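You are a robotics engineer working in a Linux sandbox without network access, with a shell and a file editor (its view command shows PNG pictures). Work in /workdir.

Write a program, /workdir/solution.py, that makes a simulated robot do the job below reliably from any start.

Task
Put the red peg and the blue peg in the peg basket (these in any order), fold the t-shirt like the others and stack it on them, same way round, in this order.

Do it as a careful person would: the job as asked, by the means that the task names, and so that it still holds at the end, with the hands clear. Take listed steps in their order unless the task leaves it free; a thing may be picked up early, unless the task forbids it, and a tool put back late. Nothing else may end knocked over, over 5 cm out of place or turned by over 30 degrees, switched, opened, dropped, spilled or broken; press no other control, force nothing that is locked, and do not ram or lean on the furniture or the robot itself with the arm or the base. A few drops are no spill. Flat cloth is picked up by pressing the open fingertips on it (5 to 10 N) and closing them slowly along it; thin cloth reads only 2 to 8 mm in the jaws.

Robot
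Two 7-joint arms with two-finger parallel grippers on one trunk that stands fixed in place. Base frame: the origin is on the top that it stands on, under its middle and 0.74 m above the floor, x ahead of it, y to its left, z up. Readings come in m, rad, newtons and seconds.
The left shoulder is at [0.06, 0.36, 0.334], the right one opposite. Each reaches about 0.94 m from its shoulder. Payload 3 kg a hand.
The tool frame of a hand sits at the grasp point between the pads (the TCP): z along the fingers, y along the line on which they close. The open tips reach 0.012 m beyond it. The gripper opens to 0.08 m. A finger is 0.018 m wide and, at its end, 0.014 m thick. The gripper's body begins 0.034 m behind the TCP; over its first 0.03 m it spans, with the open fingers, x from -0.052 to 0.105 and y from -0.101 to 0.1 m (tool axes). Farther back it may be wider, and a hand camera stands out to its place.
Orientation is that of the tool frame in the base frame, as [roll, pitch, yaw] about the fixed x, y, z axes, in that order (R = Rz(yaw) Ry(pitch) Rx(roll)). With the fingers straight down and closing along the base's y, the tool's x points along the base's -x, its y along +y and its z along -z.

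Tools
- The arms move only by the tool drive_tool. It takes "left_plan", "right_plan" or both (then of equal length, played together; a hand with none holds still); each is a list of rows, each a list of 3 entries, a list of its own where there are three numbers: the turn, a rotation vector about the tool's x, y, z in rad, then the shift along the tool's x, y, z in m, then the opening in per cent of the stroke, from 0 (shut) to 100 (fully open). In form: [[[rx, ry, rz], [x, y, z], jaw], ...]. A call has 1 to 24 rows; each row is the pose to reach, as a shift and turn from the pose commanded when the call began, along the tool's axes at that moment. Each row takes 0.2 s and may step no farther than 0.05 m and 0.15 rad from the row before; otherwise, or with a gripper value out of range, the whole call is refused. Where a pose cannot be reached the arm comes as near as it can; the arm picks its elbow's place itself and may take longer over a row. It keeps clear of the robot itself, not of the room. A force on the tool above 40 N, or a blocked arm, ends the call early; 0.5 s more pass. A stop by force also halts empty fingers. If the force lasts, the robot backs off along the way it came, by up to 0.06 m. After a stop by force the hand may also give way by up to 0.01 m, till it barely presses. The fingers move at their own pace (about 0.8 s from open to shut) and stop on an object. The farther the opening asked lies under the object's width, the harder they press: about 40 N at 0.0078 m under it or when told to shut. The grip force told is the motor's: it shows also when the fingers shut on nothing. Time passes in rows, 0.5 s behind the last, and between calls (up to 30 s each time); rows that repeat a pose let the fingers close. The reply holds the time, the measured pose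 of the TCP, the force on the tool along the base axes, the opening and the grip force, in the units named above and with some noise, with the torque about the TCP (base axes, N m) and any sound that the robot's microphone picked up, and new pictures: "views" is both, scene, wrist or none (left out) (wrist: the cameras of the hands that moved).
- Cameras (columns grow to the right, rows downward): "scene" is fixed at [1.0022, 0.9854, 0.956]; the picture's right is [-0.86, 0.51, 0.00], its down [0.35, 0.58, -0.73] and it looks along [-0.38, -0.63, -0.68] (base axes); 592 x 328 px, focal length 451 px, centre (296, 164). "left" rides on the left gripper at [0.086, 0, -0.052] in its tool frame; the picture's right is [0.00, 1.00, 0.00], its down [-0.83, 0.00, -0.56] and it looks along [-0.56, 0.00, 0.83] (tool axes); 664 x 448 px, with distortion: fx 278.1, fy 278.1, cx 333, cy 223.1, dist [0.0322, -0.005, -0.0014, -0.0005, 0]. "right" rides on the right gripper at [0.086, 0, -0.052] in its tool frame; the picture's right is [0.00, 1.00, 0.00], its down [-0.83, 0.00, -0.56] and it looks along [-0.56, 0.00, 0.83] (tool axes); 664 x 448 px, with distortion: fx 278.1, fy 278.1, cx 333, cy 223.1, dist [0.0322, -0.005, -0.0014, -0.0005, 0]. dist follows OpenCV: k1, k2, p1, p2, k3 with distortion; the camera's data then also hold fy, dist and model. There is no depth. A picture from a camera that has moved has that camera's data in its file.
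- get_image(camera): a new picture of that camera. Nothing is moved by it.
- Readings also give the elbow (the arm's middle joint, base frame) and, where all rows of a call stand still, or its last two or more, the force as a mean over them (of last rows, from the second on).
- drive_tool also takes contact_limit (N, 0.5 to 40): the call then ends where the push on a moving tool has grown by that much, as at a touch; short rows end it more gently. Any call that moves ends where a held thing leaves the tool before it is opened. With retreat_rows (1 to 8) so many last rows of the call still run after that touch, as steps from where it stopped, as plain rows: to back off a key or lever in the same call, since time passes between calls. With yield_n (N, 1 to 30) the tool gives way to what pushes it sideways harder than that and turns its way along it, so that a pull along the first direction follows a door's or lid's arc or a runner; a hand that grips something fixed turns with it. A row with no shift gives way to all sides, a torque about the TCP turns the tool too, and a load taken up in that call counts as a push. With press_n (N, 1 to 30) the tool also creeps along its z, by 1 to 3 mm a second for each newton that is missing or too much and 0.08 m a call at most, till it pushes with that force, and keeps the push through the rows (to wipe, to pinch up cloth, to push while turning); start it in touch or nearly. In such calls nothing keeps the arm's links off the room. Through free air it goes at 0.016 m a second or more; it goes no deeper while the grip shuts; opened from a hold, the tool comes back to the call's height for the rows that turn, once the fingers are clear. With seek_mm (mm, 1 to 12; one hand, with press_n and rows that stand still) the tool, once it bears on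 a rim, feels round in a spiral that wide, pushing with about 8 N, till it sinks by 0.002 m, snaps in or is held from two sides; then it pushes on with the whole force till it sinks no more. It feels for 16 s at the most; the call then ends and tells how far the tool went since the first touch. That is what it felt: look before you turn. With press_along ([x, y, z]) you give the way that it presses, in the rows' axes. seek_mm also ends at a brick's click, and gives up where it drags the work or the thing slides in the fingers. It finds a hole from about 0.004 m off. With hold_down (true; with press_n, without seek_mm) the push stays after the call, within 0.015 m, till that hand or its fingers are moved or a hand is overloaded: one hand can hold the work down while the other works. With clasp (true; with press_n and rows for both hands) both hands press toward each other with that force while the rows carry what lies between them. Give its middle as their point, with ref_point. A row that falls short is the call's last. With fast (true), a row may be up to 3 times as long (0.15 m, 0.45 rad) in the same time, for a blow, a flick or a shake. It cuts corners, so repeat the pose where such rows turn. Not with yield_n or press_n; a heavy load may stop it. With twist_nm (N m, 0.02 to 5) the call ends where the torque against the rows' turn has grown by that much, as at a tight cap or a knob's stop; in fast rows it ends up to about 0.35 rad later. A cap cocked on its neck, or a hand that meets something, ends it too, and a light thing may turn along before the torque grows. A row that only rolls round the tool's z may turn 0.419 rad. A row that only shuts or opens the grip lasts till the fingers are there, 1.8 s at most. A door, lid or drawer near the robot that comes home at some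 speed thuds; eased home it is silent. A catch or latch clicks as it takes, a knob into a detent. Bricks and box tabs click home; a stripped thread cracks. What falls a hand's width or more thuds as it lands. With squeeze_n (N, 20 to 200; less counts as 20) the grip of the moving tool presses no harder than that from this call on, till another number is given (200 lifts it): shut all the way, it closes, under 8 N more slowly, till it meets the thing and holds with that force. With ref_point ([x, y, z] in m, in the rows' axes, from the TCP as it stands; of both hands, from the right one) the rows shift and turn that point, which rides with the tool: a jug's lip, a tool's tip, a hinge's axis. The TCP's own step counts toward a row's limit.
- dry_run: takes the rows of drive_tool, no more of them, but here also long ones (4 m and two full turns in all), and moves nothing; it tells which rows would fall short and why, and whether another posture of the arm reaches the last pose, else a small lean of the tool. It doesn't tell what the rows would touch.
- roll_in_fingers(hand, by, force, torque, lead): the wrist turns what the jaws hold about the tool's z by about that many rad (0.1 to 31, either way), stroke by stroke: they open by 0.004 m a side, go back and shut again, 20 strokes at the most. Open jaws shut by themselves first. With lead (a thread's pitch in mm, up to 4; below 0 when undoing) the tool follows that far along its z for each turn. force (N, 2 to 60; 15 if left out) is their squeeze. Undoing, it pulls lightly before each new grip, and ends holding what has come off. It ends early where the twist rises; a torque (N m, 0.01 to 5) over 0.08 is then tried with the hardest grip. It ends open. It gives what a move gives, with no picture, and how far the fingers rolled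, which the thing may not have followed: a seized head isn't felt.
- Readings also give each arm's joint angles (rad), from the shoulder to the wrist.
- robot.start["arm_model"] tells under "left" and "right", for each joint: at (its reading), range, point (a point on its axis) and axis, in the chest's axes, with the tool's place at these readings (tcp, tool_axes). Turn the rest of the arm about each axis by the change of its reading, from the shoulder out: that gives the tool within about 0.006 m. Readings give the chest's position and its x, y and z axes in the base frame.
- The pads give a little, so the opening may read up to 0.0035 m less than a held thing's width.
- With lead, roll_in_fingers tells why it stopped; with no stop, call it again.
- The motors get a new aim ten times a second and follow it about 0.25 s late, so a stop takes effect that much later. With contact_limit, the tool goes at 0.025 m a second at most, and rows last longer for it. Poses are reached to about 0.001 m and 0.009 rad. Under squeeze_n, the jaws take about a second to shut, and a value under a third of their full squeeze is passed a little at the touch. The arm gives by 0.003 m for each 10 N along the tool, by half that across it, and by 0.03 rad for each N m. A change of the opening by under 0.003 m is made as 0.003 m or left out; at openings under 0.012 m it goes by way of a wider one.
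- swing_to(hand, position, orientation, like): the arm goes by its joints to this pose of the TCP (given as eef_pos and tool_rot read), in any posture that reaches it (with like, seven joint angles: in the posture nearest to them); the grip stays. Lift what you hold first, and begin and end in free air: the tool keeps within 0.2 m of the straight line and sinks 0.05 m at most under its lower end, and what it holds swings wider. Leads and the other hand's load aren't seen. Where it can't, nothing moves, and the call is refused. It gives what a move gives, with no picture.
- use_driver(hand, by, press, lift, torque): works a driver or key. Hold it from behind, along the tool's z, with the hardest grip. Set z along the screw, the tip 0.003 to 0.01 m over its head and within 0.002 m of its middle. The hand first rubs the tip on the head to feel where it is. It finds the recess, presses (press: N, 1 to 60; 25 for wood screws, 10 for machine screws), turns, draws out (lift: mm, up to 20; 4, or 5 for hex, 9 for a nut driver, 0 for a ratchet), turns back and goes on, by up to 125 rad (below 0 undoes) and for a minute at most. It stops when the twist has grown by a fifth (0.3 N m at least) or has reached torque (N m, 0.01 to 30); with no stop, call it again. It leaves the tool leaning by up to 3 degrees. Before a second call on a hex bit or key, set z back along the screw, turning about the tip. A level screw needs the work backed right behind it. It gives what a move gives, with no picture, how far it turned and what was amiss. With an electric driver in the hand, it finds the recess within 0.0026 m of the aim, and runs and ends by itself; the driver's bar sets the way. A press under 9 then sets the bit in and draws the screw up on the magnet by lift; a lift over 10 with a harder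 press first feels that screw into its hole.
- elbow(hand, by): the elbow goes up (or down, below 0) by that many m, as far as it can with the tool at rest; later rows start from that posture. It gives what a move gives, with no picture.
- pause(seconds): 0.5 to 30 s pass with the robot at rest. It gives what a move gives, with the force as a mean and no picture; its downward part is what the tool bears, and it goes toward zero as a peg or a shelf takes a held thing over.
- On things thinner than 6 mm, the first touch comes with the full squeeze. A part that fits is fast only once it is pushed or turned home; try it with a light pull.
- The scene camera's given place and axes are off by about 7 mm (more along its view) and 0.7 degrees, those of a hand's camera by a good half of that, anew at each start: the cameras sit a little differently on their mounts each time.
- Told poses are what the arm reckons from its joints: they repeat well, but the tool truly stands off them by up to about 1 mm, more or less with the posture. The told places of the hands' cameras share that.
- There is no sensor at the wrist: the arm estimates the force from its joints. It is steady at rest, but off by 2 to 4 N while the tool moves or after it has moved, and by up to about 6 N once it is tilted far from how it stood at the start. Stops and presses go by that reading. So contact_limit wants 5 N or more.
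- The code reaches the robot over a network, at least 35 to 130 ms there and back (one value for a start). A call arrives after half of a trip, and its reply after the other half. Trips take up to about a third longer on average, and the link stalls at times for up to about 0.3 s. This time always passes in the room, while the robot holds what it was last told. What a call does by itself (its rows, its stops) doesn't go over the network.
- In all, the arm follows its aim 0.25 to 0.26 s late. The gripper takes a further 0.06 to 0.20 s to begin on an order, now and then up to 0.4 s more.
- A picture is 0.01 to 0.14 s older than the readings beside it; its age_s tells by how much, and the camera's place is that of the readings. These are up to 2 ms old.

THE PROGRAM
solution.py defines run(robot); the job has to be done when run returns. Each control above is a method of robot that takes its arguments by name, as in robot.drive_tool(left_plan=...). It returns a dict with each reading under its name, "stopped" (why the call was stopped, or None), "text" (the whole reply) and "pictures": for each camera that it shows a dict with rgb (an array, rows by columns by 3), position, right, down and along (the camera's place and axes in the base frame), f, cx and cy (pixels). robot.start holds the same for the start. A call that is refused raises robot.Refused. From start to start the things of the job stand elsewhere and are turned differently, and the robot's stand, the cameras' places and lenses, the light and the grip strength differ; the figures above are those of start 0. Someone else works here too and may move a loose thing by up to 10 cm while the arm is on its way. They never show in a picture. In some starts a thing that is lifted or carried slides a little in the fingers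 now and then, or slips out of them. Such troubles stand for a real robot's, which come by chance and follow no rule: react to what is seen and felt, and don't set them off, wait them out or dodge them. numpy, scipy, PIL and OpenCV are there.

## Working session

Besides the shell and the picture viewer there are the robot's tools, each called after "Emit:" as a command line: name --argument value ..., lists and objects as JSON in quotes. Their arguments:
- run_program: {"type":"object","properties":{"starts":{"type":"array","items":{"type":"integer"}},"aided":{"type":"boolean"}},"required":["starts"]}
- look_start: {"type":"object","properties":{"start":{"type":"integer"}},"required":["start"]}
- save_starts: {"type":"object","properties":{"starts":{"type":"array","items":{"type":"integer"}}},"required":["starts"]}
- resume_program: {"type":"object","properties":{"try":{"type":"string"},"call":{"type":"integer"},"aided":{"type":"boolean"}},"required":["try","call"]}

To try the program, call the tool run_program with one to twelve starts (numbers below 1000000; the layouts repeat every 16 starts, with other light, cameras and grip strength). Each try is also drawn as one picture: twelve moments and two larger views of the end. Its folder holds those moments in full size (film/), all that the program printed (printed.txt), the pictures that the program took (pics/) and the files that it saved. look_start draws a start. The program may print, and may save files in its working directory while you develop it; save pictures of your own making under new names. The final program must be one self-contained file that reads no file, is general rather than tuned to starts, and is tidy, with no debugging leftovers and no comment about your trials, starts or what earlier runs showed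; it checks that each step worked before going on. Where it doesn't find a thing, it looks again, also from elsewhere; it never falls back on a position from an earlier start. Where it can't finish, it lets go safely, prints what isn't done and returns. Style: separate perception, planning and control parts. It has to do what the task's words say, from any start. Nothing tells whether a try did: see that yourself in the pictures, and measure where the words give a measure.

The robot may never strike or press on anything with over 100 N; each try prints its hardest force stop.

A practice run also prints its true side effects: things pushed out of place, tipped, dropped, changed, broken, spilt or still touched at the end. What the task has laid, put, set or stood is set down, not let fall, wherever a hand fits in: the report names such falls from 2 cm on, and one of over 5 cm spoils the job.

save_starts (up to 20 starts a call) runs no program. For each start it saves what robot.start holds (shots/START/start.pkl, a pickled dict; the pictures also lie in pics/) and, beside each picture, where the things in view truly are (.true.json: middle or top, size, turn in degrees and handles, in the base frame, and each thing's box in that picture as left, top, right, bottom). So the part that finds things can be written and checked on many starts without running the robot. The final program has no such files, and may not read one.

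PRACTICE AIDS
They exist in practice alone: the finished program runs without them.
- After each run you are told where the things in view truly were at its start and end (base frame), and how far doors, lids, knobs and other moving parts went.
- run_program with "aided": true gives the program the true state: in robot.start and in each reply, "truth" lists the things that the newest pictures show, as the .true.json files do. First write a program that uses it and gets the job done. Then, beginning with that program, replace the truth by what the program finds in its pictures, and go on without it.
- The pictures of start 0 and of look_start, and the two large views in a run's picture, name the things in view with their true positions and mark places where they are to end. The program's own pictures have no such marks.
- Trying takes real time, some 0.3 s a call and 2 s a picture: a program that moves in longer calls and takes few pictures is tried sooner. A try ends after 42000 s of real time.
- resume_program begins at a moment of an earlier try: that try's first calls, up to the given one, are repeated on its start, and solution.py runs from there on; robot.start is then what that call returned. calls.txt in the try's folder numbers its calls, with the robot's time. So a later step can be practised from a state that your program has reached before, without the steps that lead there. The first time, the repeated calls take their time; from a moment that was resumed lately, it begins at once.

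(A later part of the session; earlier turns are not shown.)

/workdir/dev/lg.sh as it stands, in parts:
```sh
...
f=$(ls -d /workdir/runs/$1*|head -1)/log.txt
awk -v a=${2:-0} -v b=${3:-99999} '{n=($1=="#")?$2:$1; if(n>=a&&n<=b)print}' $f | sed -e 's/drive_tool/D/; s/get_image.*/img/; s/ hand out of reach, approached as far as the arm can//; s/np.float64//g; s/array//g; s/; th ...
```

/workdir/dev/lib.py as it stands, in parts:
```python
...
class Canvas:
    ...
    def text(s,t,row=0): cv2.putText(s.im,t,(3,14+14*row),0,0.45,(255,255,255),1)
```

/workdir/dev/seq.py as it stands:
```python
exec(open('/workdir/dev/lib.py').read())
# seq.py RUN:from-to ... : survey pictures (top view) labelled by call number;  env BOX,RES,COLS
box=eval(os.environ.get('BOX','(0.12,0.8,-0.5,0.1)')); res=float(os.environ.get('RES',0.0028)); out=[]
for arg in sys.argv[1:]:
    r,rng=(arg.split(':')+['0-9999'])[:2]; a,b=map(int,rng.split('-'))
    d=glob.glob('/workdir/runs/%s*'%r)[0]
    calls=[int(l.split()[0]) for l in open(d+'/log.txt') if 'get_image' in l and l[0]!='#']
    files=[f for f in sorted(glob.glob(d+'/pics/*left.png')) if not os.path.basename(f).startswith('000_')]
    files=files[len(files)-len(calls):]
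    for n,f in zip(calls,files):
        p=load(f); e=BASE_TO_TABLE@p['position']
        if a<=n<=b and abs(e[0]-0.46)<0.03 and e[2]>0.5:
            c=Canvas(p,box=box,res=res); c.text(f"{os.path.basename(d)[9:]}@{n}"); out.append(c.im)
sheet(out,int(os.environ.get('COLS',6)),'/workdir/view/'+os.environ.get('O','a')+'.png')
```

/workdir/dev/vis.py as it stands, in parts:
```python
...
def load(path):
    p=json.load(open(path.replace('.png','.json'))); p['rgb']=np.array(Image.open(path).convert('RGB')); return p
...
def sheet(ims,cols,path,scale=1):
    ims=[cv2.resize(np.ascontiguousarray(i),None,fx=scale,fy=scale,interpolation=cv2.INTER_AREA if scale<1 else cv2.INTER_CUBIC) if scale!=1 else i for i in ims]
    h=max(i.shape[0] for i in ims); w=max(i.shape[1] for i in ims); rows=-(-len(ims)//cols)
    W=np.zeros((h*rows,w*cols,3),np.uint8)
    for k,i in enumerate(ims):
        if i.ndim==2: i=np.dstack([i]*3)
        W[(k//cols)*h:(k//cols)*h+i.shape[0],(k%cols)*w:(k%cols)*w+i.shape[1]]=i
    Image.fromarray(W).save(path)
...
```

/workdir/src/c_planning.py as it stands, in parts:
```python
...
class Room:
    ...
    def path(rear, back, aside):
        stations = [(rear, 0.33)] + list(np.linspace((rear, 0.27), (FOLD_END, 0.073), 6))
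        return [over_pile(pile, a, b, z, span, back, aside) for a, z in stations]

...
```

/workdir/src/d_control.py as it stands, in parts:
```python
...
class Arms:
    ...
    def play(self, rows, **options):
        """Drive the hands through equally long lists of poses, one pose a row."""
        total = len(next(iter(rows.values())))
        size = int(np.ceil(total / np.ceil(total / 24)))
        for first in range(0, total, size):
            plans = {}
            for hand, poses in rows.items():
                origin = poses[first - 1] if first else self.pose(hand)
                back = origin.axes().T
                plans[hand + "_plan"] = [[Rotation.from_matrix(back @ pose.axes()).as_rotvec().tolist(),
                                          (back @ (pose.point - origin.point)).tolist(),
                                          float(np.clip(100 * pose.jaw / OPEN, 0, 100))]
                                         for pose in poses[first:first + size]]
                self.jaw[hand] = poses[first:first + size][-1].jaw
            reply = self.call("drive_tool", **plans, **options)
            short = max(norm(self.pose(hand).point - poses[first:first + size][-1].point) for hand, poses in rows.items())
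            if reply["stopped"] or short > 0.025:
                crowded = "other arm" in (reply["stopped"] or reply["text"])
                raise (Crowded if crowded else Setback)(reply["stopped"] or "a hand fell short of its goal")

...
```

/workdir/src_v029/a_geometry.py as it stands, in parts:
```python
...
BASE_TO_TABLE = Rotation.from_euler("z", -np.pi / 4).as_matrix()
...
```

```bash
cd /workdir; for r in 62 63 67 74; do echo == $r; grep -E "^# [0-9]+ (Room|flat|edges|bundle|askew|lay|stacked|setback)|STOP stopped.*(limit|block)|short" runs/032_start$r/log.txt | sed -e 's/np.float64//g; s/array//g' | uniq -f2 | sed -E 's/([0-9]\.[0-9]{3})[0-9]+/\1/g; s/  +/ /g; s/ F\[[-0-9,]*\]//g; s/drive_tool//' | cut -c1-330; done
```

```text
== 62
# 12 Room(pile=Frame(origin=([ 0.103, -0.270]), angle=(1.815)), basket=([ 0.789 , -0.199]))
# 94 flat
# 94 edges [0.169, 0.171, 0.206]
# 105 edges [0.091, 0.14, 0.208]
# 115 edges [0.093, 0.106, 0.1]
# 115 edges [0.169, 0.171, 0.232]
# 126 edges [0.091, 0.12, 0.214]
136  t=248.0 l:[0.461,-0.312,0.459] y-1.57 o79.9 q[0.6,0.4,-0.1,1.1,-0.1,2.2,-0.3] r:[0.402,-0.257,0.176] y-0.17 o79.9 q[0.7,0.4,0.2,1.8,-0.1,1.0,0.3] | right hand out of reach, approached as far as the arm can: row 7 (row 7: the arm would meet the other arm; short by 0.018 m and 0.017 rad)
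137  t=248.8 l:[0.461,-0.312,0.459] y-1.57 o79.9 q[0.6,0.4,-0.1,1.1,-0.1,2.2,-0.3] r:[0.401,-0.258,0.175] y-0.17 o79.9 q[0.7,0.4,0.2,1.9,-0.1,1.0,0.3] | right hand out of reach, approached as far as the arm can: row 1 (row 1: the arm would meet the other arm; short by 0.018 m and 0.017 rad)
138  t=249.6 l:[0.46,-0.312,0.459] y-1.57 o79.9 q[0.6,0.4,-0.1,1.1,-0.1,2.2,-0.3] r:[0.4,-0.259,0.176] y-0.17 o79.9 q[0.7,0.4,0.2,1.9,-0.1,1.0,0.3] | right hand out of reach, approached as far as the arm can: row 1 (row 1: the arm would meet the other arm; short by 0.017 m and 0.017 rad)
139  t=250.3 l:[0.46,-0.312,0.459] y-1.57 o79.9 q[0.6,0.4,-0.1,1.1,-0.1,2.2,-0.3] r:[0.4,-0.259,0.176] y-0.17 o79.9 q[0.7,0.4,0.2,1.9,-0.1,1.0,0.3] | right hand out of reach, approached as far as the arm can: row 1 (row 1: the arm would meet the other arm; short by 0.023 m and 0.0 rad)
140  t=251.1 l:[0.46,-0.312,0.459] y-1.57 o79.9 q[0.6,0.4,-0.1,1.1,-0.1,2.2,-0.3] r:[0.4,-0.259,0.176] y-0.17 o79.9 q[0.7,0.4,0.2,1.9,-0.1,1.0,0.3] | right hand out of reach, approached as far as the arm can: row 1 (row 1: the arm would meet the other arm; short by 0.024 m and 0.0 rad)
141  t=251.9 l:[0.46,-0.312,0.459] y-1.57 o79.9 q[0.6,0.4,-0.1,1.1,-0.1,2.2,-0.3] r:[0.4,-0.259,0.176] y-0.17 o79.9 q[0.7,0.4,0.2,1.9,-0.1,1.0,0.3] | right hand out of reach, approached as far as the arm can: row 1 (row 1: the arm would meet the other arm; short by 0.024 m and 0.0 rad)
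143  t=253.7 l:[0.46,-0.312,0.459] y-1.57 o79.9 q[0.6,0.4,-0.1,1.1,-0.1,2.2,-0.3] r:[0.4,-0.259,0.176] y-0.17 o79.9 q[0.7,0.4,0.2,1.9,-0.1,1.0,0.3] | right hand out of reach, approached as far as the arm can: row 1 (row 1: the arm would meet the other arm; short by 0.024 m and 0.0 rad)
144  t=254.4 l:[0.46,-0.312,0.459] y-1.57 o79.9 q[0.6,0.4,-0.1,1.1,-0.1,2.2,-0.3] r:[0.4,-0.259,0.176] y-0.17 o79.9 q[0.7,0.4,0.2,1.9,-0.1,1.0,0.3] | right hand out of reach, approached as far as the arm can: row 1 (row 1: the arm would meet the other arm; short by 0.024 m and 0.0 rad)
145  t=255.2 l:[0.46,-0.312,0.459] y-1.57 o79.9 q[0.6,0.4,-0.1,1.1,-0.1,2.2,-0.3] r:[0.4,-0.259,0.176] y-0.17 o79.9 q[0.7,0.4,0.2,1.9,-0.1,1.0,0.3] | right hand out of reach, approached as far as the arm can: row 1 (row 1: the arm would meet the other arm; short by 0.024 m and 0.0 rad)
# 147 edges [0.093, 0.091, 0.068]
# 160 bundle (Frame(origin=([ 0.509, -0.178]), angle=(1.556)), (0.239), (0.239)) 0.825
# 176 askew (Frame(origin=([ 0.511, -0.217]), angle=(0.577)), (0.243), (0.238))
# 185 lay [0.135 0.5 0.34 ] 0.237
# 195 stacked (([0.015, 0.014]), (0.015))
== 63
# 12 Room(pile=Frame(origin=([ 0.018, -0.255]), angle=(1.819)), basket=([ 0.797, -0.164 ]))
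# 116 flat
# 116 edges [0.173, 0.174, 0.209]
# 127 edges [0.101, 0.13, 0.203]
# 138 edges [0.103, 0.104, 0.071]
# 138 edges [0.165, 0.173, 0.211]
# 149 edges [0.103, 0.122, 0.205]
# 161 edges [0.104, 0.107, 0.093]
169  t=314.4 l:[0.532,-0.096,0.033] y-3.10 o3.0 q[-0.1,0.3,0.2,2.7,-0.4,0.1,-1.9] r:[0.368,-0.126,0.054] y0.03 o3.0 q[0.8,0.6,0.2,2.0,-0.2,0.6,0.4] | right hand out of reach, approached as far as the arm can: row 16 (row 16: the arm would meet the other arm; short by 0.007 m and 0.0 rad)
170  t=315.4 l:[0.53,-0.096,0.034] y-3.10 o3.0 q[-0.1,0.3,0.2,2.7,-0.4,0.1,-1.9] r:[0.366,-0.122,0.052] y0.04 o3.0 q[0.9,0.6,0.2,2.0,-0.2,0.6,0.4] | right hand out of reach, approached as far as the arm can: row 2 (row 2: the arm would meet the other arm; short by 0.032 m and 0.0 rad)
171  t=316.4 l:[0.53,-0.097,0.035] y-3.10 o3.0 q[-0.1,0.3,0.2,2.7,-0.4,0.1,-1.9] r:[0.366,-0.119,0.049] y0.04 o3.0 q[0.9,0.6,0.2,2.0,-0.2,0.6,0.4] | right hand out of reach, approached as far as the arm can: row 2 (row 2: the arm would meet the other arm; short by 0.027 m and 0.0 rad)
# 171 setback a hand fell short of its goal
173  t=318.6 l:[0.53,-0.096,0.035] y-3.10 o3.0 q[-0.1,0.3,0.2,2.7,-0.4,0.1,-1.9] r:[0.366,-0.119,0.049] y0.03 o40.0 q[0.8,0.6,0.2,2.0,-0.3,0.6,0.4] STOP stopped in row 1 (left hand): the arm was blocked (arm near the other arm); the commanded pose is now the measured one | right hand out of reach, approached as far as the arm ca
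174  t=319.4 l:[0.53,-0.097,0.035] y-3.10 o3.0 q[-0.1,0.3,0.2,2.7,-0.4,0.1,-1.9] r:[0.366,-0.119,0.051] y0.03 o40.0 q[0.8,0.6,0.2,2.0,-0.3,0.6,0.4] STOP stopped in row 2 (left hand): the arm was blocked (arm near the other arm); the commanded pose is now the measured one | right hand out of reach, approached as far as the arm ca
175  t=320.2 l:[0.53,-0.097,0.035] y-3.10 o3.0 q[-0.1,0.3,0.2,2.7,-0.4,0.1,-1.9] r:[0.366,-0.118,0.051] y0.03 o40.0 q[0.8,0.6,0.2,2.0,-0.3,0.6,0.4] STOP stopped in row 2 (left hand): the arm was blocked (arm near the other arm); the commanded pose is now the measured one | right hand out of reach, approached as far as the arm ca
== 67
# 12 Room(pile=Frame(origin=([ 0.036, -0.259]), angle=(1.127)), basket=([ 0.749, -0.186]))
# 93 flat
# 93 edges [0.169, 0.173, 0.203]
# 104 edges [0.095, 0.128, 0.199]
110  t=197.8 l:[0.653,-0.112,0.019] y-1.57 o2.3 q[-0.2,0.5,0.2,2.5,0.5,-0.0,-1.3] r:[0.03,-0.66,0.3] y-0.78 o79.6 q[0.1,-0.3,-0.3,2.5,-0.1,1.0,-0.1] STOP stopped in row 1 (left hand): the force on the tool passed its limit at 47 N (the readings are from after the stop); the commanded pose is now the measured one
# 117 edges [0.098, 0.115, 0.109]
# 117 edges [0.167, 0.173, 0.215]
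# 128 edges [0.079, 0.112, 0.211]
# 140 edges [0.084, 0.093, 0.089]
148  t=264.2 l:[0.542,-0.096,0.033] y-3.13 o3.9 q[-0.3,0.3,0.3,2.7,-0.6,0.2,-1.8] r:[0.38,-0.109,0.043] y0.01 o4.8 q[0.9,0.7,0.2,1.9,-0.2,0.6,0.4] | right hand out of reach, approached as far as the arm can: row 18 (row 18: the arm would meet the other arm; short by 0.016 m and 0.0 rad)
# 153 bundle (Frame(origin=([ 0.462, -0.174]), angle=(1.734)), (0.242), (0.220)) 0.915
# 170 askew (Frame(origin=([ 0.517, -0.261]), angle=(1.097)), (0.249), (0.222))
# 179 lay [0.135 0.2 0.7 ] 0.228
188  t=349.7 l:[0.077,-0.301,0.335] y-1.58 o80.0 q[0.7,0.5,0.5,1.5,0.0,1.8,0.5] r:[0.031,-0.66,0.301] y-0.78 o79.8 q[-0.2,-0.3,0.0,2.5,0.0,1.0,-0.2] | left hand out of reach, approached as far as the arm can: row 11 (row 11: the arm would meet the other arm; short by 0.023 m and 0.0 rad)
# 189 stacked (([0.023, 0.023]), (0.012))
== 74
# 12 Room(pile=Frame(origin=([ 0.000, -0.242]), angle=(1.542)), basket=([ 0.802, -0.200]))
100  t=193.5 l:[0.255,-0.155,0.016] y-1.54 o15.7 q[1.1,0.4,-0.1,2.8,0.4,0.0,-0.1] r:[0.258,-0.418,0.015] y1.60 o4.9 q[0.5,0.5,0.0,2.4,-0.0,0.2,-1.8] STOP stopped in row 1 (left hand): the force on the tool passed its limit at 49 N (the readings are from after the stop); the commanded pose is now the measured one
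103  t=199.8 l:[0.578,-0.038,0.495] y-2.87 o4.1 q[1.2,-1.0,-0.8,2.2,-0.6,1.7,-1.5] r:[0.324,-0.105,0.497] y0.27 o4.9 q[0.8,0.0,0.4,1.6,-0.0,1.5,0.1] STOP stopped in row 2 (left hand): the arm was blocked (forearm on something outside); the commanded pose is now the measured one
# 103 setback stopped in row 2 (left hand): the arm was blocked (forearm on something outside); the commanded pose is now the measured one
# 166 flat
# 166 edges [0.173, 0.17, 0.216]
# 177 edges [0.084, 0.125, 0.205]
# 188 edges [0.091, 0.089, 0.077]
# 188 edges [0.166, 0.173, 0.215]
# 199 edges [0.064, 0.131, 0.207]
# 210 edges [0.068, 0.094, 0.075]
# 224 bundle (Frame(origin=([ 0.441, -0.178]), angle=(1.675)), (0.233), (0.229)) 0.816
# 240 askew (Frame(origin=([ 0.490, -0.203]), angle=(0.674)), (0.236), (0.222))
# 248 lay [0.115 0.5 0.7 ] 0.227
258  t=539.3 l:[0.046,-0.284,0.338] y-1.58 o80.0 q[0.8,0.4,0.4,1.5,0.1,1.8,0.5] r:[0.032,-0.66,0.3] y-0.78 o80.0 q[-0.0,-0.3,-0.2,2.5,-0.1,1.0,-0.2] | left hand out of reach, approached as far as the arm can: row 12 (row 12: the arm would meet the other arm; short by 0.027 m and 0.0 rad)
# 259 stacked (([0.014, 0.022]), (0.017))
```

```bash
cd /workdir && BOX='(0.26,0.70,-0.5,0.06)' RES=0.0018 COLS=6 python3 dev/seq.py 032_start62:105-160 032_start63:127-161 032_start67:104-153 032_start74:177-224 && python3 -c "
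from PIL import Image
im=Image.open('view/a.png'); print(im.size)"
```

```text
(1470, 1248)
```

View /workdir/view/a.png

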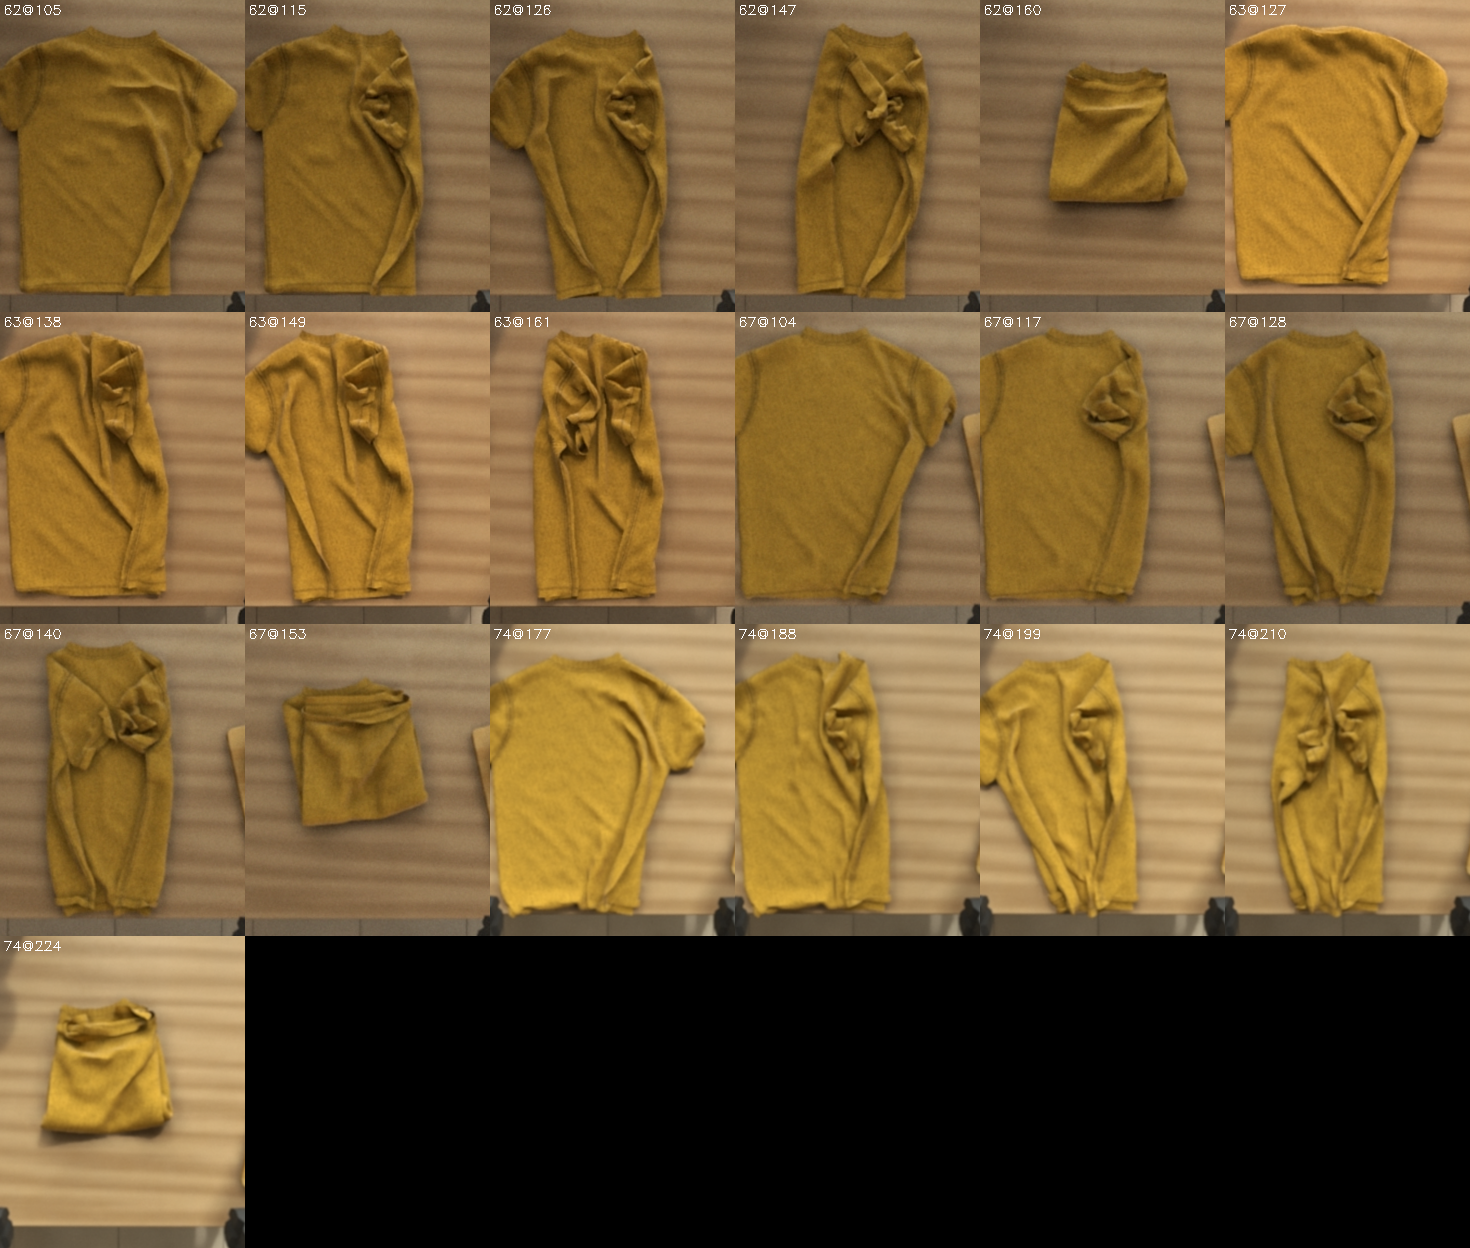

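```bash
cd /workdir && cat > dev/lay.py <<'E'
exec(open('/workdir/dev/lib.py').read())
# lay.py RUN... : right-wrist and scene pictures of the lay, then the stack from above and from the side
rows=[]
for r in sys.argv[1:]:
    d=glob.glob('/workdir/runs/%s*'%r)[0]; fs=[f for f in sorted(glob.glob(d+'/pics/*.png')) if not os.path.basename(f).startswith('000')]
    R=[cv2.resize(np.array(Image.open(f).convert('RGB'))[60:448,170:500],None,fx=0.62,fy=0.62) for f in fs if 'right' in f][-5:]
    S=[cv2.resize(np.array(Image.open(f).convert('RGB'))[10:160,190:330],None,fx=1.6,fy=1.6) for f in fs if 'scene' in f][-4:]
    L=[load(f) for f in fs if 'left' in f][-2:]; e=BASE_TO_TABLE@L[0]['position']
    c=Canvas(L[0],box=(e[0]-0.2,e[0]+0.14,e[1]-0.17,e[1]+0.19),res=0.0015,z=0.06); c.text(r)
    rows+=R+[c.im]+S+[cv2.resize(L[1]['rgb'][60:400,150:520],None,fx=0.62,fy=0.62),np.zeros((9,9,3),np.uint8)]
sheet(rows,6,'/workdir/view/a.png')
E
python3 dev/lay.py 032_start62 032_start67 032_start74
```

```text
(no output)
```

View /workdir/view/a.png

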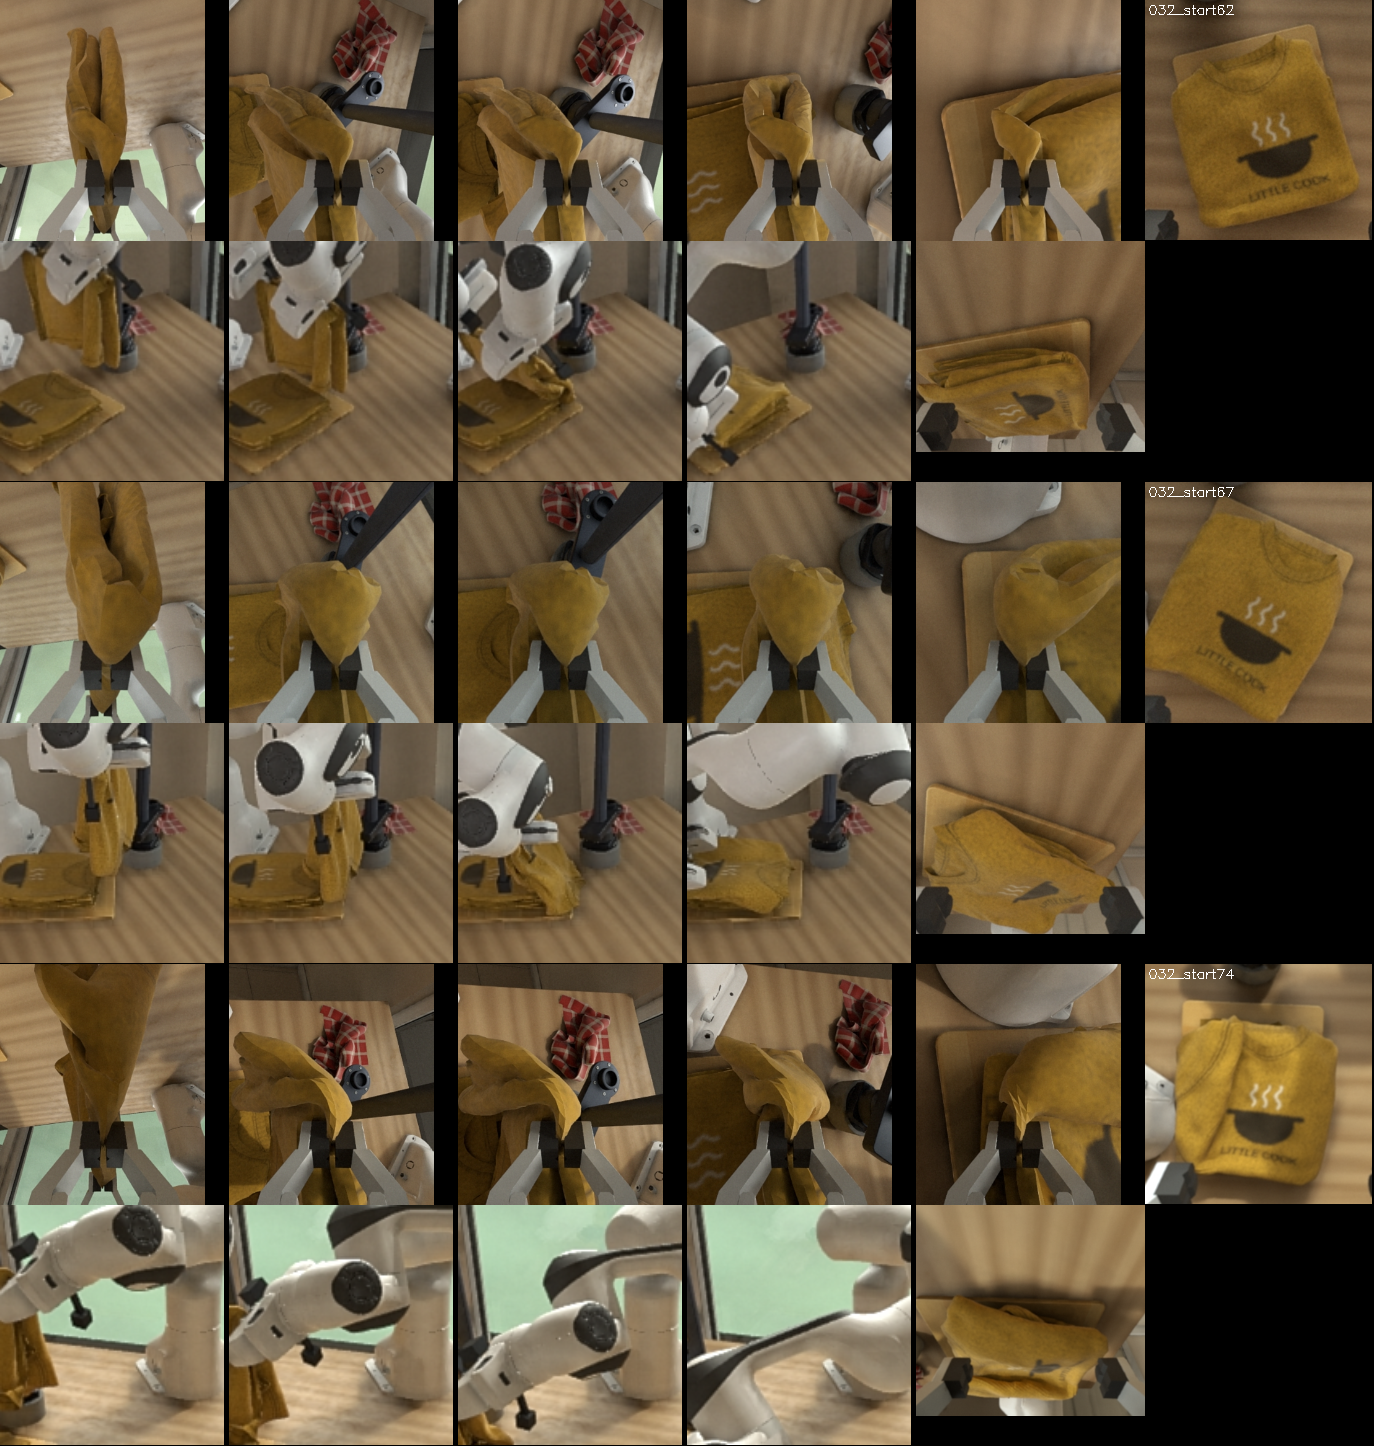

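```bash
cd /workdir && ls && wc -l src/*.py src_v029/*.py
```

```text
__pycache__
dev
pics
runs
shots
solution.py
src
src_v012
src_v029
start0
view
    93 src/a_geometry.py
   314 src/b_perception.py
   367 src/c_planning.py
   168 src/d_control.py
   402 src/e_job.py
    93 src_v029/a_geometry.py
   314 src_v029/b_perception.py
   354 src_v029/c_planning.py
   163 src_v029/d_control.py
   408 src_v029/e_job.py
  2676 total
```

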